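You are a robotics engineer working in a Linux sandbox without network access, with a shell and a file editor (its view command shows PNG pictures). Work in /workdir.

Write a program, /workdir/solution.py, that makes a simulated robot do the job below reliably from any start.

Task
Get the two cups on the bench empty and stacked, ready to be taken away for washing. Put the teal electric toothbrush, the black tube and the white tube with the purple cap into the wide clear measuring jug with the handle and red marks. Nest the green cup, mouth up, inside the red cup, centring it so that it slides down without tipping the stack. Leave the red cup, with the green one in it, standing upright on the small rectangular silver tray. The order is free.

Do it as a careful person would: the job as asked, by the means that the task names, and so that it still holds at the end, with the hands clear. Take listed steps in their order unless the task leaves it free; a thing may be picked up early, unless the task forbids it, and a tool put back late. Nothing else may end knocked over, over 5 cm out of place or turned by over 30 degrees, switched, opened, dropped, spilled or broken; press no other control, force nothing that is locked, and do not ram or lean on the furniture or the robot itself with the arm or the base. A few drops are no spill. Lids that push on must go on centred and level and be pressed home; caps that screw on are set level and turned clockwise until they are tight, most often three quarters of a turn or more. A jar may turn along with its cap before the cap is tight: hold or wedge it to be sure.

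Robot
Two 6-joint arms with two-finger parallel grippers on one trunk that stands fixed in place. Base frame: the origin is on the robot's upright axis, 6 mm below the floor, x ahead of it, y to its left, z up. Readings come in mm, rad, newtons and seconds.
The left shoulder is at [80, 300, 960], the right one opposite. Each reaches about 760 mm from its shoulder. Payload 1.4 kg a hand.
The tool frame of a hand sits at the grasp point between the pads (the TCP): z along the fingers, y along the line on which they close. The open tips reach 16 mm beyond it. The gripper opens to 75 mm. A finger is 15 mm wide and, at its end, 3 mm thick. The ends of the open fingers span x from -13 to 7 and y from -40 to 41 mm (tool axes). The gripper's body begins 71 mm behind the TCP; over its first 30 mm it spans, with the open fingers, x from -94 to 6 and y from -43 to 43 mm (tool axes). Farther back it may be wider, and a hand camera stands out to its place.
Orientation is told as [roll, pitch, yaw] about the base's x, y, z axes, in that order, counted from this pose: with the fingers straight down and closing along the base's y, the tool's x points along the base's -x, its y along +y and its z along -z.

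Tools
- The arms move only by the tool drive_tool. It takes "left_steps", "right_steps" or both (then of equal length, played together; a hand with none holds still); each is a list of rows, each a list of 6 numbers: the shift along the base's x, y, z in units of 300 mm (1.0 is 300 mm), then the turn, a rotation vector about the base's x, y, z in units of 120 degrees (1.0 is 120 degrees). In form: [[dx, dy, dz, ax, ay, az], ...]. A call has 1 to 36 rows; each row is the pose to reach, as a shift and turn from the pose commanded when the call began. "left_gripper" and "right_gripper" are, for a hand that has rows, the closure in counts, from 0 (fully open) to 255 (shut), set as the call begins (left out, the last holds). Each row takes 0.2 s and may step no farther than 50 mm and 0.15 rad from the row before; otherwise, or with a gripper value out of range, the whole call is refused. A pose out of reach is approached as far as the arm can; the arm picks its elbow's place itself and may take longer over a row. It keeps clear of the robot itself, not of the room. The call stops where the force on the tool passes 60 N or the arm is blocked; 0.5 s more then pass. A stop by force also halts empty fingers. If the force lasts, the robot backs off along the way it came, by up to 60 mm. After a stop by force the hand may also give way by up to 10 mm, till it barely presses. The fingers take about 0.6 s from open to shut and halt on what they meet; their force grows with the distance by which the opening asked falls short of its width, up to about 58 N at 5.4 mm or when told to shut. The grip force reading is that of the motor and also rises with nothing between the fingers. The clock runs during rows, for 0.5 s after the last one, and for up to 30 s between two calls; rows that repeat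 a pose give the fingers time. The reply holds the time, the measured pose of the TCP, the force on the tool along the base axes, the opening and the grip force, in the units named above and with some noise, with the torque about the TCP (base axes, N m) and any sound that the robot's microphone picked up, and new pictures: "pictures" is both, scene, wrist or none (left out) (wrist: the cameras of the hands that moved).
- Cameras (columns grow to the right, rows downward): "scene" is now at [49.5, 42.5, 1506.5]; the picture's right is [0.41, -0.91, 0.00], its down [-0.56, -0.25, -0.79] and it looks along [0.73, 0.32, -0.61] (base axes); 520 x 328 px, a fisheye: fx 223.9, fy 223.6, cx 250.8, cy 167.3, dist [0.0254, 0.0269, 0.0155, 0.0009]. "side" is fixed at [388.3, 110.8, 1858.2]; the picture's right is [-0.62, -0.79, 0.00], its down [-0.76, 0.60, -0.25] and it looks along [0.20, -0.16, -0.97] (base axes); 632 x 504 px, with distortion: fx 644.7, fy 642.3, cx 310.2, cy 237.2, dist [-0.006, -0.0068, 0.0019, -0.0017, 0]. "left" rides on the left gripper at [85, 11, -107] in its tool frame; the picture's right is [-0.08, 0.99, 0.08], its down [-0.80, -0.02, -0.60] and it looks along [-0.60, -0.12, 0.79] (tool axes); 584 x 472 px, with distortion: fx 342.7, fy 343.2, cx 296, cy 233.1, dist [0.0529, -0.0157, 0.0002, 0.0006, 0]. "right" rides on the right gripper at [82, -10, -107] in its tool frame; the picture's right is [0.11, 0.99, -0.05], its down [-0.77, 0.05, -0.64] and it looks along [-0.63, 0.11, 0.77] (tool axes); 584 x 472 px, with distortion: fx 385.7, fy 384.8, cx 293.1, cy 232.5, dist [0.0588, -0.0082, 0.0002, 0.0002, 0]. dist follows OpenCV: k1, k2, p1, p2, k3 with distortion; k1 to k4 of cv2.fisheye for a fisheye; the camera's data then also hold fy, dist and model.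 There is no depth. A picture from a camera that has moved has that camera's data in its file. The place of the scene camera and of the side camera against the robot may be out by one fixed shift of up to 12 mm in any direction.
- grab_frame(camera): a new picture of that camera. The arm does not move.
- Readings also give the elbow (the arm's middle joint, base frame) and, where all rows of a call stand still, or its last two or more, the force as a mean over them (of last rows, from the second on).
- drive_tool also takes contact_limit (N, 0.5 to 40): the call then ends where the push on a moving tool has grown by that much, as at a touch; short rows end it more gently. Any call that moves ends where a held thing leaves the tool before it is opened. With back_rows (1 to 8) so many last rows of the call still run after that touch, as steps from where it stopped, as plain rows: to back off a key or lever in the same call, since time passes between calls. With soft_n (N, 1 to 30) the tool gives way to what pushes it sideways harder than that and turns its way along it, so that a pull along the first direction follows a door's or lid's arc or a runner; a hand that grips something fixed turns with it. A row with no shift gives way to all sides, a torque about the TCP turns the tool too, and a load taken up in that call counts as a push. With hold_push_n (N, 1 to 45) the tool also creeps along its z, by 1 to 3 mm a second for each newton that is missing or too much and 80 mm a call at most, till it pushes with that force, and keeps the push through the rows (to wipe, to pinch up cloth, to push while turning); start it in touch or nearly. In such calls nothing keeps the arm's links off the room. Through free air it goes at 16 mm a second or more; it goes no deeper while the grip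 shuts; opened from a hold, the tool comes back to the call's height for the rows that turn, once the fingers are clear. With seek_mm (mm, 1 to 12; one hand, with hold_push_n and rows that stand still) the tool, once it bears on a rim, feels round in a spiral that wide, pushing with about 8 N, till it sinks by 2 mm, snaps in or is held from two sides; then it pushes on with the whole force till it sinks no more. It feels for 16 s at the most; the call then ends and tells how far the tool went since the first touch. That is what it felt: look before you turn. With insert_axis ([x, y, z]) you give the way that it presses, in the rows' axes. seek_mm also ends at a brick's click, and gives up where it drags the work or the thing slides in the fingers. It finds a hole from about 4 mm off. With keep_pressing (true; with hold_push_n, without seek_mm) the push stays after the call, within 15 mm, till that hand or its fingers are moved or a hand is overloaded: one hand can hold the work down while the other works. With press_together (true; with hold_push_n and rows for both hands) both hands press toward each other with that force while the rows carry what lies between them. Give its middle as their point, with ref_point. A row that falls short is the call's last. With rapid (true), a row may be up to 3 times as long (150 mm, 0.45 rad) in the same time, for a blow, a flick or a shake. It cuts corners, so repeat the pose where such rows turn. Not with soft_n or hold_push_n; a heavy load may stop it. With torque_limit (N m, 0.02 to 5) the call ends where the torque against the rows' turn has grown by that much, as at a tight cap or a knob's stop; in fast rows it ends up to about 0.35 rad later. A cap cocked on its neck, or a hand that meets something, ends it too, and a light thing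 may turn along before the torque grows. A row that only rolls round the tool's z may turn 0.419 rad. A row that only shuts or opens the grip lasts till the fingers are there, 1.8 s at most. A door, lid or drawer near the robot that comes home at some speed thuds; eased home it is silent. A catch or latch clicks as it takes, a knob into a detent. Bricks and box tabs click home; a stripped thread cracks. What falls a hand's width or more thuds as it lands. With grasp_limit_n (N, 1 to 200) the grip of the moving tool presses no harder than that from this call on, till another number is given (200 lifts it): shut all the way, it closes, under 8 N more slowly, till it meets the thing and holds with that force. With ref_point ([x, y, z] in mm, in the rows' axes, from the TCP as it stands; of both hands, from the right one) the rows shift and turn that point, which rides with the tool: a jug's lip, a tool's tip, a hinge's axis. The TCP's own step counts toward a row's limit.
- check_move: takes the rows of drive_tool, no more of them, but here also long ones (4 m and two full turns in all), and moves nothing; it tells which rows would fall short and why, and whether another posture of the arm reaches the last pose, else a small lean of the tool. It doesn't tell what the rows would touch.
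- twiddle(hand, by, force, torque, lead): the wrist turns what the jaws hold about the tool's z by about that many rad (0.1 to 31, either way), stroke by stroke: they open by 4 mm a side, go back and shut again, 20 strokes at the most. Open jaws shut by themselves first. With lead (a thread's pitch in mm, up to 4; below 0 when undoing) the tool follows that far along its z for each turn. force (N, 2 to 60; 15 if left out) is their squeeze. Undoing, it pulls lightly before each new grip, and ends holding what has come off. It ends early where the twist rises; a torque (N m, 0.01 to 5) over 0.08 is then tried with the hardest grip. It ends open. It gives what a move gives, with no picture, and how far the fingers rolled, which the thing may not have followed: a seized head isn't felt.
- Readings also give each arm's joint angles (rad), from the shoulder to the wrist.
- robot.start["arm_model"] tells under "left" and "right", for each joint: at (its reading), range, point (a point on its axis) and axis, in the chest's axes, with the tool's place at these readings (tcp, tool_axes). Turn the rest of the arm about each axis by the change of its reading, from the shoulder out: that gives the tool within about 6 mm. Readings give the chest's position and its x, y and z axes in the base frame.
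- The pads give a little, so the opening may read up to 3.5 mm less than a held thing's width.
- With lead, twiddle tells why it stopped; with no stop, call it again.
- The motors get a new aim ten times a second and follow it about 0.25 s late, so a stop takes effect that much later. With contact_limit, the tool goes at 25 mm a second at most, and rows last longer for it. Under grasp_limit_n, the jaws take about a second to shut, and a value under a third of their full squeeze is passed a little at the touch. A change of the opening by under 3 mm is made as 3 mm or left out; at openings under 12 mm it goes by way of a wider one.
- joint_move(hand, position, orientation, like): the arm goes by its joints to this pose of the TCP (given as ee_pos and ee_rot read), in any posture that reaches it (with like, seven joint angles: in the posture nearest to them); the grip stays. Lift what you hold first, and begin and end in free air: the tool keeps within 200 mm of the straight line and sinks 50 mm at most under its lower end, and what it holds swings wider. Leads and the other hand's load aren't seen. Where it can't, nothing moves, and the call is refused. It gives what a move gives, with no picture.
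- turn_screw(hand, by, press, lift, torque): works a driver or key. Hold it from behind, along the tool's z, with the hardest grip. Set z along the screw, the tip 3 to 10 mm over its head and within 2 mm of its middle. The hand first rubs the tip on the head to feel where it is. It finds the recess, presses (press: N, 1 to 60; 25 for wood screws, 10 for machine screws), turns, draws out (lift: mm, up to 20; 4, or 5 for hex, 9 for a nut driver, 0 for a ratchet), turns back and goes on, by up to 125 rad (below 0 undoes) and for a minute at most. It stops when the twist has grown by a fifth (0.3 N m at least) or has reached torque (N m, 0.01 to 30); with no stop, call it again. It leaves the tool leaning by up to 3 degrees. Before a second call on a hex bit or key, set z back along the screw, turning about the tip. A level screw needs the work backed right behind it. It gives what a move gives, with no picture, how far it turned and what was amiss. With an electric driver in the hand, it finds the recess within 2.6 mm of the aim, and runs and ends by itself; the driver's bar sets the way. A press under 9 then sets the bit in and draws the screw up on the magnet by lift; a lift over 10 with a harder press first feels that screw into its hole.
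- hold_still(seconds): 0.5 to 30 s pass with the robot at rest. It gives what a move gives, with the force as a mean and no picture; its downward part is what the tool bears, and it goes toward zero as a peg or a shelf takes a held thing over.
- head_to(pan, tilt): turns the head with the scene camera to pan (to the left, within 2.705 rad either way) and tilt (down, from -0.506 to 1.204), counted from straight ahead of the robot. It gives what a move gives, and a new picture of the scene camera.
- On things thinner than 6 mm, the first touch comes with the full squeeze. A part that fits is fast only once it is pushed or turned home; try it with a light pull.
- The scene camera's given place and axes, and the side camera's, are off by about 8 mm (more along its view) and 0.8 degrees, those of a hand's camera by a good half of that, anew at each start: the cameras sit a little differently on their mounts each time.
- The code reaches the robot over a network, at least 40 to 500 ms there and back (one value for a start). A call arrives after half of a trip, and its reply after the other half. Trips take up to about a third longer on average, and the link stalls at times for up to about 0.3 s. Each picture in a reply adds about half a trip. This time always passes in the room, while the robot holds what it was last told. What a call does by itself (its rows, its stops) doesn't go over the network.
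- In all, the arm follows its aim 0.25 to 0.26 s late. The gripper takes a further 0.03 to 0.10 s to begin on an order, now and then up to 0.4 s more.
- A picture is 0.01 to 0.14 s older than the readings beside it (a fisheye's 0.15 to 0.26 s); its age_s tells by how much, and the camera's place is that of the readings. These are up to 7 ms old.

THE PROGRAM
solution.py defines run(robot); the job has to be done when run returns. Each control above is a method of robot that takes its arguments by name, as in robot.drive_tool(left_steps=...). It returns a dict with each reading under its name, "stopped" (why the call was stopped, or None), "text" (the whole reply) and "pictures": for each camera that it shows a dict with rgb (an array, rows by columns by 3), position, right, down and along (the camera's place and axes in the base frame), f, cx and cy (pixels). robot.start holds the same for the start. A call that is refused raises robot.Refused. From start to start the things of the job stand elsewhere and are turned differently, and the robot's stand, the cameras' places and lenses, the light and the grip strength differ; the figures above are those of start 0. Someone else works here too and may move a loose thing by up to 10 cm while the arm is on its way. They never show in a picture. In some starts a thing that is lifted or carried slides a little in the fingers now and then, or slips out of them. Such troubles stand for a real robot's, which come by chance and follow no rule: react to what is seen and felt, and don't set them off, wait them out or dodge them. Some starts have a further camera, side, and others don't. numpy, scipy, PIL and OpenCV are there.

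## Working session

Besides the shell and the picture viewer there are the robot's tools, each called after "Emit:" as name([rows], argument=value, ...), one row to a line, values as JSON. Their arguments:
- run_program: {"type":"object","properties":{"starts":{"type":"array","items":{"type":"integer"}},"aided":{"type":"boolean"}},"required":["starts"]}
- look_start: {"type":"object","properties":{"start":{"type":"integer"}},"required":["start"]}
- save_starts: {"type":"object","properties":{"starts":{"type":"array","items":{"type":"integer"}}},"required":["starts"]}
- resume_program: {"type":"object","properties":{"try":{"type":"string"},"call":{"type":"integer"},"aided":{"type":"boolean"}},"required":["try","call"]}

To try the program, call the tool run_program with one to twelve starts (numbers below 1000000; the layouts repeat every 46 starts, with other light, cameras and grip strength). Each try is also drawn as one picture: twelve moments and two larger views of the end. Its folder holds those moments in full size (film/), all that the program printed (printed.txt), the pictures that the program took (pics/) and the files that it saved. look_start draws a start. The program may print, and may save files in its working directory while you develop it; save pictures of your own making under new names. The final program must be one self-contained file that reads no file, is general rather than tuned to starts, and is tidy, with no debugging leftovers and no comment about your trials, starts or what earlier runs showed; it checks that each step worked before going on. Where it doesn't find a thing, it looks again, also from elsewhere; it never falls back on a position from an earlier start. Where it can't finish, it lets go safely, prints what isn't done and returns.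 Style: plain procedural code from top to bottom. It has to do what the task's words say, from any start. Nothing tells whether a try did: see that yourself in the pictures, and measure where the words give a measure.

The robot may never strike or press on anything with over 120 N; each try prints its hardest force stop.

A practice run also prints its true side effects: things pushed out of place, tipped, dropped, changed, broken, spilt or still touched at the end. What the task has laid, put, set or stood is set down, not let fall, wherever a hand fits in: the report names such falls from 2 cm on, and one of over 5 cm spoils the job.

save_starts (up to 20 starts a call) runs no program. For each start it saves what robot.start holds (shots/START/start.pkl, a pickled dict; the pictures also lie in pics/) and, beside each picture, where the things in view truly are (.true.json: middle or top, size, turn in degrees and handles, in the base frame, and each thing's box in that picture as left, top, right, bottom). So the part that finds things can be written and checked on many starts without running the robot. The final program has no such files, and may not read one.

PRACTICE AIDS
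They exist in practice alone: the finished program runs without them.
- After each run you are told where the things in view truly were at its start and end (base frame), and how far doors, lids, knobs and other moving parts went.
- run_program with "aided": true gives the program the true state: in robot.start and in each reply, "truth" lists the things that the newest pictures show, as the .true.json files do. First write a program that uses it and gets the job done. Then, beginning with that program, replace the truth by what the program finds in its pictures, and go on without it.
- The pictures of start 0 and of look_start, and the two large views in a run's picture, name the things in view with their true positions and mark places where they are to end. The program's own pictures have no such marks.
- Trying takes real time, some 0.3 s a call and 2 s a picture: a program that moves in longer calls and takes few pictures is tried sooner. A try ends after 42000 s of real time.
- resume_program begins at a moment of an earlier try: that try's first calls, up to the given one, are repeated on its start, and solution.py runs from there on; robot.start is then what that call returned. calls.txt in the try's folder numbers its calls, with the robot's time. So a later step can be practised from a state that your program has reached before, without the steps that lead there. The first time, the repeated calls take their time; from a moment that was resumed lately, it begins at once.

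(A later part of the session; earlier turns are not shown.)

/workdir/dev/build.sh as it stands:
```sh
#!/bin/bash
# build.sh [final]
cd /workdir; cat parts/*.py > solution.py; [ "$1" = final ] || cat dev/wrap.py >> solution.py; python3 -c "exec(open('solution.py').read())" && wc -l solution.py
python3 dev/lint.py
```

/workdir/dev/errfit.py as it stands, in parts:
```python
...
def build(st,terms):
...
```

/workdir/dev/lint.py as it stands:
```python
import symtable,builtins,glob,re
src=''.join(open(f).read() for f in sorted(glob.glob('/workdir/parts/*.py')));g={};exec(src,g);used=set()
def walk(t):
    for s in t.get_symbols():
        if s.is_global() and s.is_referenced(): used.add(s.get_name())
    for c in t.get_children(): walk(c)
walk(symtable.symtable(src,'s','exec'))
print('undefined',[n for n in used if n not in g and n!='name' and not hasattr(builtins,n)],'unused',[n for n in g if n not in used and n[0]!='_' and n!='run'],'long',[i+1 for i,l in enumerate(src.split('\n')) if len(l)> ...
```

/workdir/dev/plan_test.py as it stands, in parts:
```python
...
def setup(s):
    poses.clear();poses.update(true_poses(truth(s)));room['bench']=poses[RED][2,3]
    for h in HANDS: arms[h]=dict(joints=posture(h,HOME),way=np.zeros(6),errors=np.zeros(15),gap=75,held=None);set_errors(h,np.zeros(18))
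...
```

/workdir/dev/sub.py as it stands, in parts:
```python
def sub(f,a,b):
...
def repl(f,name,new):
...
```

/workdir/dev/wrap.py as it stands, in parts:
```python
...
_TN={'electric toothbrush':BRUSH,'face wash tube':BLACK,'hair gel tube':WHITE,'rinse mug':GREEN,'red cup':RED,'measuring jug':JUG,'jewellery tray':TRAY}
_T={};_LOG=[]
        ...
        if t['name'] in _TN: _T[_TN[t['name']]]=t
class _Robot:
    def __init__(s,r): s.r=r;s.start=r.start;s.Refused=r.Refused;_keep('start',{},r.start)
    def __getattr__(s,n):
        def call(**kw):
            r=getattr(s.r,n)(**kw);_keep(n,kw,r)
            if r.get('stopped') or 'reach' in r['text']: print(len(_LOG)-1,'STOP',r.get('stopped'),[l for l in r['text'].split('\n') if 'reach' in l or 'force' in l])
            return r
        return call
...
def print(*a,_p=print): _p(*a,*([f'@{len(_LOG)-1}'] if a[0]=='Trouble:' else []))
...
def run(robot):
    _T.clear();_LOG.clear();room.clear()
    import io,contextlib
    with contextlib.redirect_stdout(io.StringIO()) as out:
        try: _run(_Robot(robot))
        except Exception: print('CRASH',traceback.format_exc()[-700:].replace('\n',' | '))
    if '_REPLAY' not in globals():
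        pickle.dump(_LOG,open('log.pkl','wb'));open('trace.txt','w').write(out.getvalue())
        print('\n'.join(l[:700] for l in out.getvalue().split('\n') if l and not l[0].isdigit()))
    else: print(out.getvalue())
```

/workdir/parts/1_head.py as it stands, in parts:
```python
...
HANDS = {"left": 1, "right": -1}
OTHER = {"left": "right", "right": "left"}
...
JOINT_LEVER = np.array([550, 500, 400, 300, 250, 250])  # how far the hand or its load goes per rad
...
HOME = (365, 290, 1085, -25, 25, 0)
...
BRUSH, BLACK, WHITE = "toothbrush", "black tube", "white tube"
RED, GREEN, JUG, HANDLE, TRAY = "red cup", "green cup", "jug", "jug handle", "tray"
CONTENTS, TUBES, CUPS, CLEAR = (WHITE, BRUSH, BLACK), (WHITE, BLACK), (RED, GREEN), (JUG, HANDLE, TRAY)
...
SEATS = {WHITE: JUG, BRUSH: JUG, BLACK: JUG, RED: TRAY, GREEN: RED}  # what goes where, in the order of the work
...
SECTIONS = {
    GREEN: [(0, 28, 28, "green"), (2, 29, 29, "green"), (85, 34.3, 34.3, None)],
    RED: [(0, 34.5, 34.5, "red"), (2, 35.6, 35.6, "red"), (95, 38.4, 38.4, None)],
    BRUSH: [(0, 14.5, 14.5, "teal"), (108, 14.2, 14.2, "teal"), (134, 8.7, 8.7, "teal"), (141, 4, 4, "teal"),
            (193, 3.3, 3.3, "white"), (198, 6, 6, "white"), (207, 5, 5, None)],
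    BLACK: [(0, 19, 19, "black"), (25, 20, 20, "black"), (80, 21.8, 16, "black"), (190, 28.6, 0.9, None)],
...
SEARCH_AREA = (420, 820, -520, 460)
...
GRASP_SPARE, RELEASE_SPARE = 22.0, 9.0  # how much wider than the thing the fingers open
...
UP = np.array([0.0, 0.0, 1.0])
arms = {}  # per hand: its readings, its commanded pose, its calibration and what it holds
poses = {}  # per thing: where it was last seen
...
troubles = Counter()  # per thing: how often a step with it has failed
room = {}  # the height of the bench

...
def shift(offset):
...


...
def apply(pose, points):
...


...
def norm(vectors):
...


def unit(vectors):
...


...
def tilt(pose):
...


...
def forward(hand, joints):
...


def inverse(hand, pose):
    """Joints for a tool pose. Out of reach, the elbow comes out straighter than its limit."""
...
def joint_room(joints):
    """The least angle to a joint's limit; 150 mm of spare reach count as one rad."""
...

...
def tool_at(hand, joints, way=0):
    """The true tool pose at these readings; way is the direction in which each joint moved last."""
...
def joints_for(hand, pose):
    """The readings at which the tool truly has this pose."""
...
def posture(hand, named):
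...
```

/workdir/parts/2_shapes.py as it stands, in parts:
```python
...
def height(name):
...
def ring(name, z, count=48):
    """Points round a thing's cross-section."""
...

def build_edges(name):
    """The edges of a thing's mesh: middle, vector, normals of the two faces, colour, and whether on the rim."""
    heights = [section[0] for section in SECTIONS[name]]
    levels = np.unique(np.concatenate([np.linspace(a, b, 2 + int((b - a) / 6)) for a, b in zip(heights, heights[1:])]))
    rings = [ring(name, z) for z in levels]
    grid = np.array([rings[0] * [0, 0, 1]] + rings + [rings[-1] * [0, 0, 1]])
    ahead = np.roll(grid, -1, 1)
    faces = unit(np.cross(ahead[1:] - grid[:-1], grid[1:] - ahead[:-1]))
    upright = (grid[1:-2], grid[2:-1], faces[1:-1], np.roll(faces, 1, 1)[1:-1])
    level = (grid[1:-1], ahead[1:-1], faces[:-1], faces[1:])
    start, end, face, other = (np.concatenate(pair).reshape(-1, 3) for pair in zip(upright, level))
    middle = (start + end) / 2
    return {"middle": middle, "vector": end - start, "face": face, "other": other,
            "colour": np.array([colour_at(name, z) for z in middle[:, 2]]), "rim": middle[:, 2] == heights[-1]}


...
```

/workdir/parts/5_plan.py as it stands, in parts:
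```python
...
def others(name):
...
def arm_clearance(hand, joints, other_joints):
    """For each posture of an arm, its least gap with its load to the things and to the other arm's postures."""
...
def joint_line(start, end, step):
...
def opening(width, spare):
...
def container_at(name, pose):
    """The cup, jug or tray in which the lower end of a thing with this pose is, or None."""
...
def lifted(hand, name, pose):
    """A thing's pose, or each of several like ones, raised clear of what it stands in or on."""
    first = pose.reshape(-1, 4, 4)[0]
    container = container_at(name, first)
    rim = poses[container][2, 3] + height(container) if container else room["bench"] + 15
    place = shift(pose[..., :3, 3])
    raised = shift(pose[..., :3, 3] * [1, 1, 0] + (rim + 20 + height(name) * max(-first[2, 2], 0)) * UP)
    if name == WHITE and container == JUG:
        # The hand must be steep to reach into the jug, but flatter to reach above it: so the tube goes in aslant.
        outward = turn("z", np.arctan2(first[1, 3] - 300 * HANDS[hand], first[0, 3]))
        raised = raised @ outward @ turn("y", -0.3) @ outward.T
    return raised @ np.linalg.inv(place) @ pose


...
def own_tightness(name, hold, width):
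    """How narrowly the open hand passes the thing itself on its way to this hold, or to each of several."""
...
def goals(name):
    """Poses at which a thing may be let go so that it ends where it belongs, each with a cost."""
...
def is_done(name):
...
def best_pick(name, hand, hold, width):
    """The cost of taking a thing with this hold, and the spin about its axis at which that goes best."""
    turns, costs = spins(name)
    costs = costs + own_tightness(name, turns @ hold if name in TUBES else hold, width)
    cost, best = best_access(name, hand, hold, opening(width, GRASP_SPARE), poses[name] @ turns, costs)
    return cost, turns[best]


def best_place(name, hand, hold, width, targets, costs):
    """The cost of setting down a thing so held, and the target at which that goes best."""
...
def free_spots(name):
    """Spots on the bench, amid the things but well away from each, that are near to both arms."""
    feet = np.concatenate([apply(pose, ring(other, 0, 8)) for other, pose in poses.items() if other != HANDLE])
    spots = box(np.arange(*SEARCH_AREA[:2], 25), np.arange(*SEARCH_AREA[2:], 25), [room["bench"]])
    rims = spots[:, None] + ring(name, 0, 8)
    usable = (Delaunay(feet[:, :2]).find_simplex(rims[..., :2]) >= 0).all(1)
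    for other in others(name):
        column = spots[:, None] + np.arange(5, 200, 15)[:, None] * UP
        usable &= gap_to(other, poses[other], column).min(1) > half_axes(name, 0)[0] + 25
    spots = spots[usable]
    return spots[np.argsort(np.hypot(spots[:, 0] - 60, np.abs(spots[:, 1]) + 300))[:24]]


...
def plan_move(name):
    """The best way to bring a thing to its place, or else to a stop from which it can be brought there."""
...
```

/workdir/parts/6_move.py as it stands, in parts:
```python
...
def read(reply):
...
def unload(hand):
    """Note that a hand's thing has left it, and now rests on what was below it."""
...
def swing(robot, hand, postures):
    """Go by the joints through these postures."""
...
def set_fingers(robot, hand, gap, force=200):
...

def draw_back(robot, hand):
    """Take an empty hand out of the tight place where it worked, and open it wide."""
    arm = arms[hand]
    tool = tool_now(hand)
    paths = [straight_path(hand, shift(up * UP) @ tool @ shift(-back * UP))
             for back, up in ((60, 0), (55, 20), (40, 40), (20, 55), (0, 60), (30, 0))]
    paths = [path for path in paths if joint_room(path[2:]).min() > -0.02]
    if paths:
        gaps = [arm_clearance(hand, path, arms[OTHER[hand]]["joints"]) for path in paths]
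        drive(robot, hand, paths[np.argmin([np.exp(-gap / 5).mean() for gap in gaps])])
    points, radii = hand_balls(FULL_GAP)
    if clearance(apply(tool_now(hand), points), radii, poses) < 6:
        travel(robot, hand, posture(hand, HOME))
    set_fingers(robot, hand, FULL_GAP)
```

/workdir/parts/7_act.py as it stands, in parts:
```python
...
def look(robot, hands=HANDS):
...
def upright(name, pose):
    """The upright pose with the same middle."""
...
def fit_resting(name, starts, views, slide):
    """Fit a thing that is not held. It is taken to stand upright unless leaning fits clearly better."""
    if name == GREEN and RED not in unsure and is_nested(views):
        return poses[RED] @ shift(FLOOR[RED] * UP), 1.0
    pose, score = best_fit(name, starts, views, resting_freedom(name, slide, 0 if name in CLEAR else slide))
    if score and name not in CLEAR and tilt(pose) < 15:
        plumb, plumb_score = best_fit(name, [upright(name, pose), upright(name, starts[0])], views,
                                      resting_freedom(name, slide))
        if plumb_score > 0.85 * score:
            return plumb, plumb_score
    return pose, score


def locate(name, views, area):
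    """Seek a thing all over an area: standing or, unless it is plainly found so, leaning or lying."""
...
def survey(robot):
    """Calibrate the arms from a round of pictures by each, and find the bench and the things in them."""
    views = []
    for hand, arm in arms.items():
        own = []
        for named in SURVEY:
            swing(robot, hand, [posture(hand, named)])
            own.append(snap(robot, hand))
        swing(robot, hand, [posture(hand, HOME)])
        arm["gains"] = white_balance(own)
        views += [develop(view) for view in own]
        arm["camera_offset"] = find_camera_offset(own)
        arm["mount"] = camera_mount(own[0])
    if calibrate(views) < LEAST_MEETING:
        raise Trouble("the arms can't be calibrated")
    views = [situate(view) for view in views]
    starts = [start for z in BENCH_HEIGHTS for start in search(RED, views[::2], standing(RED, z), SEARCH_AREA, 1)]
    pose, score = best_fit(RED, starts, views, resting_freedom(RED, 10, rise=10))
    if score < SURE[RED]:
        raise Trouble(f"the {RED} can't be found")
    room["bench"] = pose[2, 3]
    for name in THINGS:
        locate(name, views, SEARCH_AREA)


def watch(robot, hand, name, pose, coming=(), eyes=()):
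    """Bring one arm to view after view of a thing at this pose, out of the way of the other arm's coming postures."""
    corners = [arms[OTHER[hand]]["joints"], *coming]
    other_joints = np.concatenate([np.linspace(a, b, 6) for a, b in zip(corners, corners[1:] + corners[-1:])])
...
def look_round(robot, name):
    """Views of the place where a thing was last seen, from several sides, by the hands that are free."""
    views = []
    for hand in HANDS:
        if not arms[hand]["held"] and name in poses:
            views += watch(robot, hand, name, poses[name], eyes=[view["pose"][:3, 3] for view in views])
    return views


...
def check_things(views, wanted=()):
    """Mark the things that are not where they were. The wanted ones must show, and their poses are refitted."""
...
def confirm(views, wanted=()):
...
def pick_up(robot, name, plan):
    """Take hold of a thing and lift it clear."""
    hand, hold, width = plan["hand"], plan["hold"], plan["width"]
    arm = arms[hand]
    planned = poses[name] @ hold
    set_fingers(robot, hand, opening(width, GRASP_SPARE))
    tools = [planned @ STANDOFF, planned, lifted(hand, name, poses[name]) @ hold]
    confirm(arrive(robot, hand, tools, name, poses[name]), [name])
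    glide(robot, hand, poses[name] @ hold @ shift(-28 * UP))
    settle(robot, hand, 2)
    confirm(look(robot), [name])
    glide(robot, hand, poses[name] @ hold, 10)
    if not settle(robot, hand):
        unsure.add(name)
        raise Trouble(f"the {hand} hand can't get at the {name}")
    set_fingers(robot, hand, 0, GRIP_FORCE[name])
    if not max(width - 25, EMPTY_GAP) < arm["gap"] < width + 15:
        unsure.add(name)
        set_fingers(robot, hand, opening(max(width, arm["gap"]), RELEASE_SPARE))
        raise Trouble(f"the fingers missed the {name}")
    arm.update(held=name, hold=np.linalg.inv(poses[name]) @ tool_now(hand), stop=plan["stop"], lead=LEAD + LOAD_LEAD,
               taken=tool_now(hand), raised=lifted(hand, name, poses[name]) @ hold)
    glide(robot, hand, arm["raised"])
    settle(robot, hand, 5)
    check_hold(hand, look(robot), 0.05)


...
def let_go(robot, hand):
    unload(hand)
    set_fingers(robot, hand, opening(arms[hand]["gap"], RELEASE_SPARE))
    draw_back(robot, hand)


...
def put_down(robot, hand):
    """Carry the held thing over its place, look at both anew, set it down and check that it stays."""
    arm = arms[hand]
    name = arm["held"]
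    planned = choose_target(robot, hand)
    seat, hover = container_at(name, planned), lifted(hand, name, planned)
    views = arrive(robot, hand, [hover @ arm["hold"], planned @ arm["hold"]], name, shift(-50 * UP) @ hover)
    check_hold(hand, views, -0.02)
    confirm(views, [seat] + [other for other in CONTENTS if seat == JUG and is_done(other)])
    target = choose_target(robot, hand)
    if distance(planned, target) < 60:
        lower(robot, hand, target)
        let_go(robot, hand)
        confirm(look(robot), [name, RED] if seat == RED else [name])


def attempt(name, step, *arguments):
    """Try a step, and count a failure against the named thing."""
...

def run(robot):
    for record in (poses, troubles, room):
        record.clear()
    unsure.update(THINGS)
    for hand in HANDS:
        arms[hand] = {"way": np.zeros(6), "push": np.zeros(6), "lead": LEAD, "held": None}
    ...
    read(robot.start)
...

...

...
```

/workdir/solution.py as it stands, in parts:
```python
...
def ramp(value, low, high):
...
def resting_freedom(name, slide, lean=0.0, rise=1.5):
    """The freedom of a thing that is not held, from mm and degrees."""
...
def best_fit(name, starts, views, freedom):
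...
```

```bash
cd /workdir
python3 - <<'E'
exec(open('dev/sub.py').read())
sub('parts/2_shapes.py','''def build_edges(name):''','''def lowest(name, pose):
    """The height of a thing's lowest point at this pose, or at each of several."""
    return apply(pose, np.concatenate([ring(name, section[0], 16) for section in SECTIONS[name]]))[..., 2].min(-1)


def build_edges(name):''')
repl('parts/5_plan.py','route','''
def waypoints(hand, goal):
    """The present posture, the goal and detours between them; and the cost of going from each to each.

    With a load, a way costs more the farther the load could fall.
    """
    arm = arms[hand]
    line = forward(hand, np.linspace(arm["joints"], goal, 9))
    lines = [shift(up * UP) @ line[::2] for up in (0, 40, 90, 150, 220)]
    if arm["held"]:
        levels = lowest(arm["held"], line @ np.linalg.inv(arm["hold"]))[:, None]
        lines += [shift((level - levels) * UP) @ line for level in levels[[0, -1]]]
    line = np.concatenate(lines)
    inward = unit(([60, 300 * HANDS[hand], 0] - line[:, :3, 3]) * [1, 1, 0])
    detours = inverse(hand, np.array([shift(back * inward) @ line for back in (0, 50, 110, 190)]))
    nodes = np.r_[[arm["joints"], goal], detours[joint_room(detours) > 0.04]]
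    lengths = norm((nodes[:, None] - nodes) * JOINT_LEVER)
    if arm["held"]:
        loads = tool_at(hand, nodes) @ np.linalg.inv(arm["hold"])
        falls = lowest(arm["held"], loads) - room["bench"] * (loads[:, 0, 3] > room["front"])
        risks = ramp(falls, 35, 90) + 3 * ramp(falls, 90, 600)
        lengths *= 1 + 3 * (risks[:, None] + risks)
    return nodes, 60 + lengths


def route(hand, goal):
    """Postures through which the arm gets to the goal with room to spare, or None."""
    nodes, costs = waypoints(hand, goal)
    least = min(arm_clearance(hand, nodes[:1], arms[OTHER[hand]]["joints"])[0] - 2, 0)
    checked = set()
    while len(checked) < 2000:
        totals, following = dijkstra(costs, indices=1, return_predecessors=True)
        if totals[0] > 1e5:
            break
        path = [0]
        while path[-1] != 1:
            path.append(following[path[-1]])
        legs = set(zip(path, path[1:])) - checked
        if not legs:
            return nodes[path[1:]]
        for i, j in legs:
            gaps = arm_clearance(hand, joint_line(nodes[i], nodes[j], 15)[1:], arms[OTHER[hand]]["joints"])
            blocked = gaps.min() < (least if i == 0 else 0)
            costs[i, j] = costs[j, i] = costs[i, j] + 400 * (ramp(gaps, 35, 0) ** 3).sum() + 1e5 * blocked
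            checked |= {(i, j), (j, i)}
    return None
''')
sub('parts/5_plan.py','''else room["bench"] + 15
    place = shift(pose[..., :3, 3])
    raised = shift(pose[..., :3, 3] * [1, 1, 0] + (rim + 20 + height(name) * max(-first[2, 2], 0)) * UP)''','''else room["bench"] + 10
    place = shift(pose[..., :3, 3])
    raised = shift(pose[..., :3, 3] * [1, 1, 0] + (rim + 20 + first[2, 3] - lowest(name, first)) * UP)''')
sub('parts/5_plan.py','''costs = costs + own_tightness(''','''costs = costs * max(width / 15, 1) + own_tightness(''')
sub('parts/7_act.py','''        locate(name, views, SEARCH_AREA)


def watch''','''        locate(name, views, SEARCH_AREA)
    room["feet"] = np.concatenate([apply(poses[name], ring(name, 0, 8))[:, :2] for name in others(HANDLE)])
    room["front"] = room["feet"][:, 0].min()


def watch''')
sub('parts/5_plan.py','''    feet = np.concatenate([apply(pose, ring(other, 0, 8)) for other, pose in poses.items() if other != HANDLE])
''','')
sub('parts/5_plan.py','Delaunay(feet[:, :2])','Delaunay(room["feet"])')
sub('parts/1_head.py','room = {}  # the height of the bench','room = {}  # the height of the bench, and how far it is known to extend')
sub('parts/7_act.py','''        confirm(look(robot), [name, RED] if seat == RED else [name])''','''        check_things(look(robot), [name, RED] if seat == RED else [name])''')
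sub('parts/7_act.py','''    set_fingers(robot, hand, opening(arms[hand]["gap"], RELEASE_SPARE))
    draw_back''','''    draw_back''')
sub('parts/7_act.py','''        set_fingers(robot, hand, opening(max(width, arm["gap"]), RELEASE_SPARE))
''','')
sub('parts/6_move.py','''"""Take an empty hand out of the tight place where it worked, and open it wide."""
    arm = arms[hand]
''','''"""Loosen a hand's fingers, take it out of the tight place where it worked, and open it wide."""
    arm = arms[hand]
    set_fingers(robot, hand, opening(arm["gap"], RELEASE_SPARE))
''')
sub('parts/7_act.py','''        for hand in HANDS:
            attempt(hand, travel, robot, hand, posture(hand, HOME))
''','''        attempt("bench", go_home, robot)
''')
sub('parts/7_act.py','''def run(robot):''','''def go_home(robot):
    """Take both hands clear of the things. Each gets two turns, since one may be in the other's way."""
    for hand in (*HANDS, *HANDS):
        postures = route(hand, posture(hand, HOME))
        if postures is not None:
            swing(robot, hand, postures)


def run(robot):''')
sub('parts/7_act.py','''    pose, score = best_fit(name, starts, views, resting_freedom(name, slide, 0 if name in CLEAR else slide))
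    if score and name not in CLEAR and tilt(pose) < 15:
        plumb, plumb_score = best_fit(name, [upright(name, pose), upright(name, starts[0])], views,
                                      resting_freedom(name, slide))
        if plumb_score > 0.85 * score:
            return plumb, plumb_score
    return pose, score''','''    pose, score = best_fit(name, starts, views, resting_freedom(name, slide, 0 if name in CLEAR else slide))
    if score and name not in CLEAR and tilt(pose) < 15:
        plumb, plumb_score = best_fit(name, [upright(name, pose), upright(name, starts[0])], views,
                                      resting_freedom(name, slide))
        if plumb_score > 0.85 * score:
            pose, score = plumb, plumb_score
    return pose, score * (1.4 if score and container_at(name, pose) == JUG else 1)  # the jug's wall dims the colours''')
s=open('dev/wrap.py').read()
s=s.replace('''            r=getattr(s.r,n)(**kw);_keep''','''            r=(_inject(s.r,kw) if n=='drive_tool' and '_REPLAY' not in globals() else None) or getattr(s.r,n)(**kw);_keep''')
s=s.replace('''class _Robot:''','''_DROP={};_ONLY=None
#CONFIG
_drop={}
def _inject(rb,kw):
    h='left' if 'left_steps' in kw else 'right';n=arms[h]['held']
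    if n not in _drop or h+'_gripper' in kw: return None
    rows=np.array(kw[h+'_steps']);d=np.cumsum(norm(np.diff(np.r_[[[0]*6],rows][:,:3],axis=0)))*300
    if d[-1]<_drop[n]: _drop[n]-=d[-1];return None
    k=int(np.argmax(d>=_drop.pop(n)));r=rb.drive_tool(**{h+'_steps':rows[:k+1].tolist()})
    f=lambda r:[(t['centre'],t['tilt'],round(t['foot_top_z'][0]-room['bench'])) for t in r.get('truth') or [] if _TN.get(t['name'])==n]
    a=f(r);r=rb.drive_tool(**{h+'_steps':[[0]*6]*10,h+'_gripper':round(255*(1-min(arms[h]['gap']+14,75)/75))})
    print('DROP',n,a,'->',f(r),f'@{len(_LOG)}')
    return {**r,'stopped':'the held thing left the tool'}
class _Robot:''')
s=s.replace('''    _T.clear();_LOG.clear();room.clear()
''','''    _T.clear();_LOG.clear();room.clear()
    rng=np.random.default_rng(int(abs(sum(robot.start['left_ee_pos']))*10+abs(sum(robot.start['right_ee_pos']))*1e5))
    _drop.update({n:rng.uniform(*a) for n,a in _DROP.items()})
    if _ONLY:
        global can_be_done
        can_be_done=lambda n,_c=can_be_done:n in _ONLY and _c(n)
''')
open('dev/wrap.py','w').write(s)
open('dev/build.sh','w').write('''#!/bin/bash
# build.sh [final | "python config: _DROP={WHITE:(15,250)};_ONLY=CONTENTS"]
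cd /workdir; cat parts/*.py > solution.py; [ "$1" = final ] || sed "s/^#CONFIG/$1/" dev/wrap.py >> solution.py; python3 -c "exec(open('solution.py').read())" && wc -l solution.py
python3 dev/lint.py
''')
sub('dev/plan_test.py',"room['bench']=poses[RED][2,3]","room['bench']=poses[RED][2,3];room['feet']=np.concatenate([apply(poses[n],ring(n,0,8))[:,:2] for n in others(HANDLE)]);room['front']=room['feet'][:,0].min()")
E
cat > dev/route_test.py <<'E'
__name__='x';exec(open('/workdir/dev/plan_test.py').read())
np.set_printoptions(precision=0)
for s in eval(sys.argv[1]):
    setup(s)
    for step in range(10):
        todo=[n for n in SEATS if not is_done(n)][:1]
        if not todo: break
        n=todo[0];p=plan_move(n);h=p['hand'];a=arms[h]
        t=best_place(n,h,p['hold'],p['width'],*(p['stop'] or goals(n)))[1].copy()
        up=lifted(h,n,poses[n]);a.update(held=n,hold=p['hold'],gap=p['width'],joints=joints_for(h,up@p['hold']));t0=time.time()
        r=route(h,joints_for(h,lifted(h,n,t)@p['hold']));c=[a['joints'],*r]
        g=min(arm_clearance(h,joint_line(x,y,8),arms[OTHER[h]]['joints']).min() for x,y in zip(c,c[1:]))
        print(s,n[:5],*[np.int32((tool_at(h,j)@np.linalg.inv(p['hold']))[:3,3]-room['bench']*UP).tolist() for j in c],f'gap {g:.0f} {time.time()-t0:.1f}s')
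        poses[n]=t;unload(h);a['joints']=posture(h,HOME)
E
python3 dev/route_test.py "(4,17,2)"
```

```text
4 white [535, -65, 29] [568, -107, 180] [682, -122, 164] gap 21 1.7s
4 tooth [553, 82, 104] [630, -60, 164] [646, -112, 164] gap 20 0.3s
4 black [671, 58, 114] [600, 10, 141] [601, 11, 29] [569, 5, 29] gap 20 1.8s
4 black [569, 4, 29] [545, -43, 30] [547, -177, 32] [547, -177, 165] [654, -150, 164] gap 16 4.9s
4 red c [671, 58, 29] [665, 209, 32] gap 15 2.2s
4 green [553, 83, 29] [589, 106, 30] [620, 135, 117] [665, 209, 117] gap 20 1.6s
17 white [542, -146, 29] [589, -195, 168] [664, -205, 164] gap 17 1.3s
17 tooth [563, 81, 104] [635, -113, 164] [643, -233, 164] gap 20 0.4s
17 black [693, 54, 114] [624, 9, 140] [610, 7, 29] [594, 5, 29] gap 20 1.7s
17 black [594, 4, 29] [657, -108, 164] [678, -241, 164] gap 11 1.8s
17 red c [693, 54, 29] [719, 119, 31] [747, 234, 32] gap 9 0.7s
17 green [563, 81, 29] [679, 146, 30] [701, 166, 118] [747, 234, 117] gap 20 1.3s
2 white [568, -102, 29] [522, -120, 30] [554, -222, 162] [614, -280, 164] gap 9 3.3s
2 tooth [501, 13, 104] [592, -218, 164] [584, -300, 164] gap 17 1.2s
2 black [644, 17, 114] [576, -262, 164] gap 15 0.6s
2 red c [644, 17, 29] [602, 89, 34] [611, 220, 32] gap 20 1.3s
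2 green [501, 14, 29] [572, 107, 30] [585, 134, 117] [611, 220, 117] gap 20 0.7s
```

```bash
cd /workdir; dev/build.sh "_DROP={WHITE:(15,200),BRUSH:(60,300),BLACK:(60,300)};_ONLY=CONTENTS"
```

```text
1613 solution.py
undefined [] unused ['build_edges'] long []
```

Emit:
run_program(starts=[9,10,11,12,13,14], aided=true)

```text
start 9: the program ran to its end; ended at 1098 s after 328 calls; force stops 0; side effects: face wash on the floor; face wash was dropped, not set down; picture: runs/019_start9/film.png
truly, at the start (base frame, mm): electric toothbrush middle [524.0, 35.0, 928.0], turned 112.0 degrees; measuring jug middle [645.0, -143.0, 892.0], turned -85.0 degrees; face wash tube middle [642.0, 33.0, 919.0], turned 76.0 degrees; hair gel tube middle [556.0, -180.0, 882.0], turned 9.0 degrees; rinse mug middle [524.0, 35.0, 862.0], turned 112.0 degrees; red cup middle [642.0, 33.0, 867.0], turned 76.0 degrees; jewellery tray middle [634.0, 199.0, 827.0], turned 149.0 degrees; silver locket middle [555.0, 490.0, 825.0], turned 96.0 degrees; polish drawer middle [579.0, 410.0, 697.0], slid to 0.0 (shut 0.0, open 240.0); toothbrush head middle [531.0, 38.0, 1024.0], turned to 0.0 degrees (shut 0.0, open 360.0); wide middle drawer middle [629.0, -90.0, 716.0], slid to 0.0 (shut 0.0, open 240.0); water beaker middle [763.0, 373.0, 884.0], turned 96.0 degrees; lipstick cap middle [748.0, -172.0, 870.0], turned -106.0 degrees; lipstick middle [748.0, -172.0, 853.0], turned -106.0 degrees; brush drawer middle [579.0, 410.0, 547.0], slid to 0.0 (shut 0.0, open 240.0); red nail tips middle [823.0, -266.0, 833.0], turned -84.0 degrees
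truly, at the end (base frame, mm): electric toothbrush middle [616.0, -119.0, 927.0], turned 45.0 degrees; measuring jug middle [645.0, -145.0, 892.0], turned -85.0 degrees; face wash tube middle [224.0, -294.0, 14.0], turned -171.0 degrees; hair gel tube middle [672.0, -213.0, 832.0], turned 88.0 degrees; rinse mug middle [528.0, 36.0, 862.0], turned 111.0 degrees; red cup middle [642.0, 33.0, 867.0], turned 76.0 degrees; jewellery tray middle [634.0, 199.0, 827.0], turned 149.0 degrees; toothbrush head middle [622.0, -125.0, 1023.0], turned to 0.0 degrees (shut 0.0, open 360.0); gold bangle middle [564.0, 411.0, 824.0], turned 96.0 degrees; toothbrush button middle [629.0, -132.0, 918.0], slid to -0.0 (shut 0.0, open 3.0); silver locket middle [555.0, 490.0, 825.0], turned 96.0 degrees
truly, parts that move: polish drawer slides from 0 (shut) to 240 (open) mm: 0 at the start, 0 to 0 on the way, 0 at the end; toothbrush head turns from 0 (shut) to 360 (open) degrees: 0 at the start, 0 to 0 on the way, 0 at the end; wide middle drawer slides from 0 (shut) to 240 (open) mm: 0 at the start, 0 to 0 on the way, 0 at the end; brush drawer slides from 0 (shut) to 240 (open) mm: 0 at the start, 0 to 0 on the way, 0 at the end; roller drawer slides from 0 (shut) to 240 (open) mm: 0 at the start, 0 to 0 on the way, 0 at the end; toothbrush button slides from 0 (shut) to 3 (open) mm: -0 at the start, -0 to -0 on the way, -0 at the end; hair dryer switch turns from 0 (shut) to 50 (open) degrees: -0 at the start, -0 to -0 on the way, -0 at the end; wax heat dial turns from 0 (shut) to 140 (open) degrees: 0 at the start, 0 to 0 on the way, 0 at the end
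DROP white tube [([552.0, -176.0, 958.0], 2, 77)] -> [([672.0, -213.0, 832.0], 95, -14)] @72
Trouble: the white tube slipped out of the fingers @72
DROP toothbrush [([526.0, 37.0, 997.0], 1, 76)] -> [([555.0, 39.0, 925.0], 23, 6)] @110
Trouble: the toothbrush slipped out of the fingers @110
Trouble: the right hand can't get at the toothbrush @137
Trouble: the right arm: out of reach @151
DROP black tube [([618.0, -29.0, 1103.0], 3, 189)] -> [([224.0, -294.0, 14.0], 94, -836)] @255
Trouble: the black tube slipped out of the fingers @255
Trouble: the black tube can't be found @278
Trouble: the black tube can't be found @298
Not done: the white tube in the jug, the black tube in the jug, the red cup in the tray, the green cup in the red cup

start 10: the program ran to its end; ended at 1242 s after 365 calls; force stops 0; side effects: none; picture: runs/019_start10/film.png
truly, at the start (base frame, mm): electric toothbrush middle [538.0, -21.0, 937.0], turned 86.0 degrees; measuring jug middle [641.0, -313.0, 901.0], turned -103.0 degrees; face wash tube middle [674.0, -41.0, 928.0], turned 106.0 degrees; hair gel tube middle [499.0, -186.0, 891.0], turned 129.0 degrees; rinse mug middle [538.0, -21.0, 871.0], turned 86.0 degrees; red cup middle [674.0, -41.0, 876.0], turned 106.0 degrees; jewellery tray middle [636.0, 154.0, 836.0], turned 19.0 degrees; gold bangle middle [632.0, 315.0, 833.0], turned 87.0 degrees; nail polish cap middle [582.0, 257.0, 725.0], turned -85.0 degrees; nail polish cap middle [587.0, 304.0, 725.0], turned -98.0 degrees; nail polish cap middle [588.0, 343.0, 725.0], turned -95.0 degrees; nail polish cap middle [581.0, 217.0, 725.0], turned -88.0 degrees; silver locket middle [636.0, 395.0, 834.0], turned 87.0 degrees; wide middle drawer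 middle [578.0, -188.0, 725.0], slid to 38.7 (shut 0.0, open 240.0); nail polish cap middle [592.0, 384.0, 725.0], turned -103.0 degrees; polish drawer middle [605.0, 314.0, 707.0], slid to 41.8 (shut 0.0, open 240.0)
truly, at the end (base frame, mm): electric toothbrush middle [627.0, -270.0, 936.0], turned 74.0 degrees; measuring jug middle [640.0, -312.0, 901.0], turned -102.0 degrees; face wash tube middle [674.0, -41.0, 928.0], turned 106.0 degrees; hair gel tube middle [667.0, -292.0, 895.0], turned 96.0 degrees; rinse mug middle [538.0, -21.0, 871.0], turned 86.0 degrees; red cup middle [674.0, -41.0, 876.0], turned 106.0 degrees; jewellery tray middle [636.0, 154.0, 836.0], turned 19.0 degrees; toothbrush head middle [634.0, -272.0, 1032.0], turned to 0.0 degrees (shut 0.0, open 360.0); gold bangle middle [632.0, 315.0, 833.0], turned 87.0 degrees; silver locket middle [636.0, 395.0, 834.0], turned 87.0 degrees; lipstick cap middle [728.0, -377.0, 880.0], turned -82.0 degrees; polish drawer middle [605.0, 314.0, 707.0], slid to 41.8 (shut 0.0, open 240.0); wide middle drawer middle [578.0, -188.0, 725.0], slid to 38.7 (shut 0.0, open 240.0); lipstick middle [728.0, -377.0, 862.0], turned -82.0 degrees
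truly, parts that move: wide middle drawer slides from 0 (shut) to 240 (open) mm: 38.7 at the start, 38.7 to 38.7 on the way, 38.7 at the end; polish drawer slides from 0 (shut) to 240 (open) mm: 41.8 at the start, 41.8 to 41.8 on the way, 41.8 at the end; toothbrush head turns from 0 (shut) to 360 (open) degrees: 0 at the start, 0 to 0 on the way, 0 at the end; toothbrush button slides from 0 (shut) to 3 (open) mm: -0 at the start, -0 to -0 on the way, -0 at the end; hair dryer switch turns from 0 (shut) to 50 (open) degrees: -0 at the start, -0 to -0 on the way, -0 at the end; wax heat dial turns from 0 (shut) to 140 (open) degrees: 0 at the start, 0 to 0 on the way, 0 at the end; roller heater switch turns from 0 (shut) to 50 (open) degrees: -0 at the start, -0 to -0 on the way, -0 at the end
DROP white tube [([499.0, -187.0, 923.0], 1, 34)] -> [([499.0, -187.0, 891.0], 0, 2)] @105
Trouble: the white tube slipped out of the fingers @105
DROP toothbrush [([537.0, -21.0, 994.0], 0, 64)] -> [([537.0, -21.0, 937.0], 0, 7)] @183
Trouble: the toothbrush slipped out of the fingers @183
Trouble: the right hand can't get at the black tube @268
Trouble: the right hand can't get at the black tube @290
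Trouble: the right hand can't get at the black tube @312
Trouble: the right hand can't get at the black tube @334
Not done: the black tube in the jug, the red cup in the tray, the green cup in the red cup

start 11: the program ran to its end; ended at 1214 s after 331 calls; force stops 0; side effects: hair gel tube broken; laundry jug was pushed out of place; picture: runs/019_start11/film.png
truly, at the start (base frame, mm): electric toothbrush middle [553.0, 41.0, 926.0], turned 100.0 degrees; measuring jug middle [671.0, -161.0, 890.0], turned 91.0 degrees; face wash tube middle [664.0, 18.0, 917.0], turned 80.0 degrees; hair gel tube middle [543.0, -143.0, 880.0], turned 33.0 degrees; rinse mug middle [553.0, 41.0, 860.0], turned 100.0 degrees; red cup middle [664.0, 18.0, 865.0], turned 80.0 degrees; jewellery tray middle [600.0, 219.0, 825.0], turned 163.0 degrees; gold bangle middle [612.0, 457.0, 822.0], turned 91.0 degrees; silver locket middle [611.0, 537.0, 823.0], turned 91.0 degrees; toothbrush head middle [561.0, 42.0, 1022.0], turned to 0.0 degrees (shut 0.0, open 360.0); polish drawer middle [627.0, 454.0, 695.0], slid to 0.0 (shut 0.0, open 240.0); wide middle drawer middle [633.0, -48.0, 714.0], slid to 0.0 (shut 0.0, open 240.0); roller drawer middle [641.0, -550.0, 695.0], slid to 0.0 (shut 0.0, open 240.0); water beaker middle [809.0, 326.0, 882.0], turned 91.0 degrees; lipstick cap middle [774.0, -124.0, 869.0], turned -124.0 degrees; lipstick middle [774.0, -124.0, 851.0], turned -124.0 degrees
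truly, at the end (base frame, mm): electric toothbrush middle [559.0, 36.0, 926.0], turned 100.0 degrees; measuring jug middle [681.0, -141.0, 890.0], turned 48.0 degrees; face wash tube middle [664.0, 19.0, 917.0], turned 79.0 degrees; hair gel tube middle [622.0, -74.0, 828.0], turned -62.0 degrees; rinse mug middle [553.0, 41.0, 860.0], turned 100.0 degrees; red cup middle [664.0, 20.0, 865.0], turned 79.0 degrees; jewellery tray middle [600.0, 219.0, 825.0], turned 163.0 degrees; toothbrush head middle [567.0, 38.0, 1022.0], turned to 0.0 degrees (shut 0.0, open 360.0); gold bangle middle [612.0, 457.0, 822.0], turned 91.0 degrees; silver locket middle [611.0, 537.0, 823.0], turned 91.0 degrees
truly, parts that move: toothbrush head turns from 0 (shut) to 360 (open) degrees: 0 at the start, 0 to 0 on the way, 0 at the end; polish drawer slides from 0 (shut) to 240 (open) mm: 0 at the start, 0 to 0 on the way, 0 at the end; wide middle drawer slides from 0 (shut) to 240 (open) mm: 0 at the start, 0 to 0 on the way, 0 at the end; roller drawer slides from 0 (shut) to 240 (open) mm: 0 at the start, 0 to 0 on the way, 0 at the end; toothbrush button slides from 0 (shut) to 3 (open) mm: -0 at the start, -0 to -0 on the way, -0 at the end; hair dryer switch turns from 0 (shut) to 50 (open) degrees: -0 at the start, -0 to -0 on the way, -0 at the end; wax heat dial turns from 0 (shut) to 140 (open) degrees: 0 at the start, 0 to 0 on the way, 0 at the end
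DROP white tube [([570.0, -162.0, 1049.0], 12, 170)] -> [([622.0, -74.0, 828.0], 94, -12)] @71
Trouble: the white tube slipped out of the fingers @71
DROP toothbrush [([558.0, 37.0, 1033.0], 1, 116)] -> [([559.0, 36.0, 926.0], 0, 9)] @113
Trouble: the toothbrush slipped out of the fingers @113
Trouble: the right hand can't get at the toothbrush @142
Trouble: the right hand can't get at the toothbrush @170
Trouble: the right hand can't get at the toothbrush @200
Trouble: the right hand can't get at the black tube @217
Trouble: the right hand can't get at the black tube @244
Trouble: the right hand can't get at the black tube @271
Trouble: the right hand can't get at the black tube @298
Not done: the white tube in the jug, the toothbrush in the jug, the black tube in the jug, the red cup in the tray, the green cup in the red cup

start 12: the program ran to its end; ended at 1168 s after 335 calls; force stops 0; side effects: none; picture: runs/019_start12/film.png
truly, at the start (base frame, mm): electric toothbrush middle [539.0, 30.0, 938.0], turned 101.0 degrees; measuring jug middle [566.0, -249.0, 902.0], turned -173.0 degrees; face wash tube middle [650.0, 14.0, 930.0], turned 73.0 degrees; hair gel tube middle [545.0, -89.0, 892.0], turned 92.0 degrees; rinse mug middle [539.0, 30.0, 872.0], turned 101.0 degrees; red cup middle [650.0, 14.0, 877.0], turned 73.0 degrees; jewellery tray middle [594.0, 156.0, 838.0], turned 6.0 degrees; gold bangle middle [623.0, 346.0, 835.0], turned 86.0 degrees; silver locket middle [628.0, 426.0, 836.0], turned 86.0 degrees; polish drawer middle [638.0, 342.0, 708.0], slid to 0.0 (shut 0.0, open 240.0); wide middle drawer middle [568.0, -157.0, 726.0], slid to 37.8 (shut 0.0, open 240.0); toothbrush head middle [547.0, 32.0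, 1035.0], turned to 0.0 degrees (shut 0.0, open 360.0); brush drawer middle [638.0, 342.0, 558.0], slid to 0.0 (shut 0.0, open 240.0); water beaker middle [815.0, 297.0, 895.0], turned 86.0 degrees; lipstick cap middle [748.0, -288.0, 881.0], turned -94.0 degrees; lipstick middle [748.0, -288.0, 863.0], turned -94.0 degrees
truly, at the end (base frame, mm): electric toothbrush middle [564.0, -220.0, 937.0], turned 47.0 degrees; measuring jug middle [566.0, -249.0, 902.0], turned -173.0 degrees; face wash tube middle [658.0, 27.0, 930.0], turned 65.0 degrees; hair gel tube middle [555.0, -65.0, 843.0], turned -20.0 degrees; rinse mug middle [539.0, 30.0, 872.0], turned 101.0 degrees; red cup middle [663.0, 35.0, 877.0], turned 61.0 degrees; jewellery tray middle [594.0, 156.0, 838.0], turned 6.0 degrees; toothbrush head middle [570.0, -225.0, 1034.0], turned to 0.0 degrees (shut 0.0, open 360.0); toothbrush button middle [577.0, -232.0, 929.0], slid to -0.0 (shut 0.0, open 3.0); gold bangle middle [623.0, 346.0, 835.0], turned 86.0 degrees; silver locket middle [628.0, 426.0, 836.0], turned 86.0 degrees; lipstick cap middle [748.0, -288.0, 881.0], turned -94.0 degrees
truly, parts that move: polish drawer slides from 0 (shut) to 240 (open) mm: 0 at the start, 0 to 0 on the way, 0 at the end; wide middle drawer slides from 0 (shut) to 240 (open) mm: 37.8 at the start, 37.8 to 37.8 on the way, 37.8 at the end; toothbrush head turns from 0 (shut) to 360 (open) degrees: 0 at the start, 0 to 0 on the way, 0 at the end; brush drawer slides from 0 (shut) to 240 (open) mm: 0 at the start, 0 to 0 on the way, 0 at the end; toothbrush button slides from 0 (shut) to 3 (open) mm: -0 at the start, -0 to -0 on the way, -0 at the end; roller drawer slides from 0 (shut) to 240 (open) mm: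 26.8 at the start, 26.8 to 26.8 on the way, 26.8 at the end; hair dryer switch turns from 0 (shut) to 50 (open) degrees: -0 at the start, -0 to -0 on the way, -0 at the end; wax heat dial turns from 0 (shut) to 140 (open) degrees: 0 at the start, 0 to 0 on the way, 0 at the end
DROP white tube [([546.0, -117.0, 972.0], 4, 79)] -> [([555.0, -65.0, 843.0], 95, -15)] @73
Trouble: the white tube slipped out of the fingers @73
Trouble: not seen where expected: red cup @96
DROP toothbrush [([540.0, 30.0, 1008.0], 0, 76)] -> [([539.0, 31.0, 938.0], 0, 6)] @131
Trouble: the toothbrush slipped out of the fingers @131
Trouble: the right hand can't get at the black tube @218
Trouble: the right hand can't get at the black tube @247
Trouble: the right hand can't get at the black tube @275
Trouble: the right hand can't get at the black tube @304
Not done: the white tube in the jug, the black tube in the jug, the red cup in the tray, the green cup in the red cup

start 13: the program ran to its end; ended at 851 s after 303 calls; force stops 0; side effects: none; picture: runs/019_start13/film.png
truly, at the start (base frame, mm): electric toothbrush middle [569.0, -48.0, 936.0], turned 75.0 degrees; measuring jug middle [585.0, -326.0, 900.0], turned -91.0 degrees; face wash tube middle [703.0, -123.0, 927.0], turned 82.0 degrees; hair gel tube middle [516.0, -137.0, 890.0], turned 89.0 degrees; rinse mug middle [569.0, -48.0, 870.0], turned 75.0 degrees; red cup middle [703.0, -123.0, 875.0], turned 82.0 degrees; jewellery tray middle [578.0, 141.0, 835.0], turned -35.0 degrees; gold bangle middle [623.0, 325.0, 832.0], turned 86.0 degrees; silver locket middle [629.0, 405.0, 833.0], turned 86.0 degrees; wide middle drawer middle [600.0, -180.0, 724.0], slid to 0.0 (shut 0.0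, open 240.0); polish drawer middle [638.0, 321.0, 705.0], slid to 0.0 (shut 0.0, open 240.0); lipstick cap middle [696.0, -352.0, 879.0], turned -112.0 degrees; lipstick middle [696.0, -352.0, 861.0], turned -112.0 degrees; toothbrush head middle [576.0, -50.0, 1032.0], turned to 0.0 degrees (shut 0.0, open 360.0); wax tin middle [785.0, -217.0, 860.0], turned -103.0 degrees; brush drawer middle [638.0, 321.0, 555.0], slid to 0.0 (shut 0.0, open 240.0)
truly, at the end (base frame, mm): electric toothbrush middle [565.0, -320.0, 935.0], turned 107.0 degrees; measuring jug middle [585.0, -326.0, 900.0], turned -91.0 degrees; face wash tube middle [651.0, -59.0, 842.0], turned 161.0 degrees; hair gel tube middle [601.0, -312.0, 894.0], turned 86.0 degrees; rinse mug middle [567.0, -48.0, 870.0], turned 76.0 degrees; red cup middle [705.0, -119.0, 875.0], turned 79.0 degrees; jewellery tray middle [578.0, 141.0, 835.0], turned -35.0 degrees; toothbrush head middle [573.0, -318.0, 1031.0], turned to -59.0 degrees (shut 0.0, open 360.0); gold bangle middle [623.0, 325.0, 832.0], turned 86.0 degrees; silver locket middle [629.0, 405.0, 833.0], turned 86.0 degrees; lipstick cap middle [696.0, -352.0, 879.0], turned -112.0 degrees; lipstick middle [696.0, -352.0, 861.0], turned -112.0 degrees
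truly, parts that move: wide middle drawer slides from 0 (shut) to 240 (open) mm: 0 at the start, 0 to 0 on the way, 0 at the end; polish drawer slides from 0 (shut) to 240 (open) mm: 0 at the start, 0 to 0 on the way, 0 at the end; toothbrush head turns from 0 (shut) to 360 (open) degrees: 0 at the start, -59 to 0 on the way, -59 at the end; brush drawer slides from 0 (shut) to 240 (open) mm: 0 at the start, 0 to 0 on the way, 0 at the end; toothbrush button slides from 0 (shut) to 3 (open) mm: -0 at the start, -0 to -0 on the way, -0 at the end; hair dryer switch turns from 0 (shut) to 50 (open) degrees: -0 at the start, -0 to -0 on the way, -0 at the end; wax heat dial turns from 0 (shut) to 140 (open) degrees: 0 at the start, 0 to 0 on the way, 0 at the end; roller heater switch turns from 0 (shut) to 50 (open) degrees: -0 at the start, -0 to -0 on the way, -0 at the end
DROP white tube [([516.0, -139.0, 925.0], 1, 38)] -> [([517.0, -141.0, 890.0], 0, 3)] @72
Trouble: the white tube slipped out of the fingers @72
DROP toothbrush [([569.0, -45.0, 1020.0], 1, 92)] -> [([569.0, -44.0, 936.0], 0, 8)] @158
Trouble: the toothbrush slipped out of the fingers @158
DROP black tube [([676.0, -180.0, 1073.0], 2, 153)] -> [([651.0, -59.0, 842.0], 94, -15)] @257
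Trouble: the black tube slipped out of the fingers @257
Not done: the black tube in the jug, the red cup in the tray, the green cup in the red cup

start 14: the program ran to its end; ended at 1286 s after 301 calls; force stops 0; side effects: power toothbrush on the floor; picture: runs/019_start14/film.png
truly, at the start (base frame, mm): electric toothbrush middle [526.0, -15.0, 920.0], turned 83.0 degrees; measuring jug middle [620.0, -183.0, 884.0], turned -91.0 degrees; face wash tube middle [666.0, -28.0, 912.0], turned 106.0 degrees; hair gel tube middle [508.0, -241.0, 874.0], turned -42.0 degrees; rinse mug middle [526.0, -15.0, 854.0], turned 83.0 degrees; red cup middle [666.0, -28.0, 859.0], turned 106.0 degrees; jewellery tray middle [598.0, 209.0, 820.0], turned 7.0 degrees; gold bangle middle [612.0, 350.0, 817.0], turned 89.0 degrees; silver locket middle [613.0, 430.0, 818.0], turned 89.0 degrees; polish drawer middle [627.0, 347.0, 690.0], slid to 0.0 (shut 0.0, open 240.0); wide middle drawer middle [615.0, -155.0, 708.0], slid to 0.0 (shut 0.0, open 240.0); toothbrush head middle [533.0, -16.0, 1017.0], turned to 0.0 degrees (shut 0.0, open 360.0); lipstick cap middle [737.0, -226.0, 863.0], turned -119.0 degrees; lipstick middle [737.0, -226.0, 845.0], turned -119.0 degrees; red nail tips middle [786.0, -354.0, 825.0], turned -91.0 degrees; water beaker middle [805.0, 298.0, 877.0], turned 89.0 degrees
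truly, at the end (base frame, mm): electric toothbrush middle [-457.0, -586.0, 6.0], turned -71.0 degrees; measuring jug middle [621.0, -183.0, 884.0], turned -90.0 degrees; face wash tube middle [666.0, -26.0, 912.0], turned 113.0 degrees; hair gel tube middle [585.0, -332.0, 825.0], turned -179.0 degrees; rinse mug middle [526.0, -15.0, 854.0], turned 83.0 degrees; red cup middle [666.0, -28.0, 859.0], turned 106.0 degrees; jewellery tray middle [598.0, 209.0, 820.0], turned 7.0 degrees; gold bangle middle [612.0, 350.0, 817.0], turned 89.0 degrees; silver locket middle [613.0, 430.0, 818.0], turned 89.0 degrees
truly, parts that move: polish drawer slides from 0 (shut) to 240 (open) mm: 0 at the start, 0 to 0 on the way, 0 at the end; wide middle drawer slides from 0 (shut) to 240 (open) mm: 0 at the start, 0 to 0 on the way, 0 at the end; toothbrush head turns from 0 (shut) to 360 (open) degrees: 0 at the start, 0 to 0 on the way, 0 at the end; extractor timer turns from 0 (shut) to 180 (open) degrees: 0 at the start, 0 to 0 on the way, 0 at the end; toothbrush button slides from 0 (shut) to 3 (open) mm: -0 at the start, -0 to -0 on the way, -0 at the end; hair dryer switch turns from 0 (shut) to 50 (open) degrees: -0 at the start, -0 to -0 on the way, -0 at the end; cleaner start button slides from 0 (shut) to 3 (open) mm: -0 at the start, -0 to -0 on the way, -0 at the end; roller heater switch turns from 0 (shut) to 50 (open) degrees: -0 at the start, -0 to -0 on the way, -0 at the end
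DROP white tube [([533.0, -218.0, 1007.0], 6, 132)] -> [([585.0, -332.0, 825.0], 95, -14)] @75
Trouble: the white tube slipped out of the fingers @75
DROP toothbrush [([589.0, -83.0, 1081.0], 2, 167)] -> [([-458.0, -584.0, 6.0], 91, -824)] @118
Trouble: the toothbrush slipped out of the fingers @118
Trouble: the toothbrush can't be found @141
Trouble: the toothbrush can't be found @162
DROP black tube [([666.0, -27.0, 948.0], 1, 43)] -> [([666.0, -26.0, 912.0], 0, 7)] @180
Trouble: the black tube slipped out of the fingers @180
Trouble: the left hand can't get at the black tube @209
Trouble: the left hand can't get at the black tube @238
Trouble: the left hand can't get at the black tube @267
Not done: the white tube in the jug, the toothbrush in the jug, the black tube in the jug, the red cup in the tray, the green cup in the red cup
```

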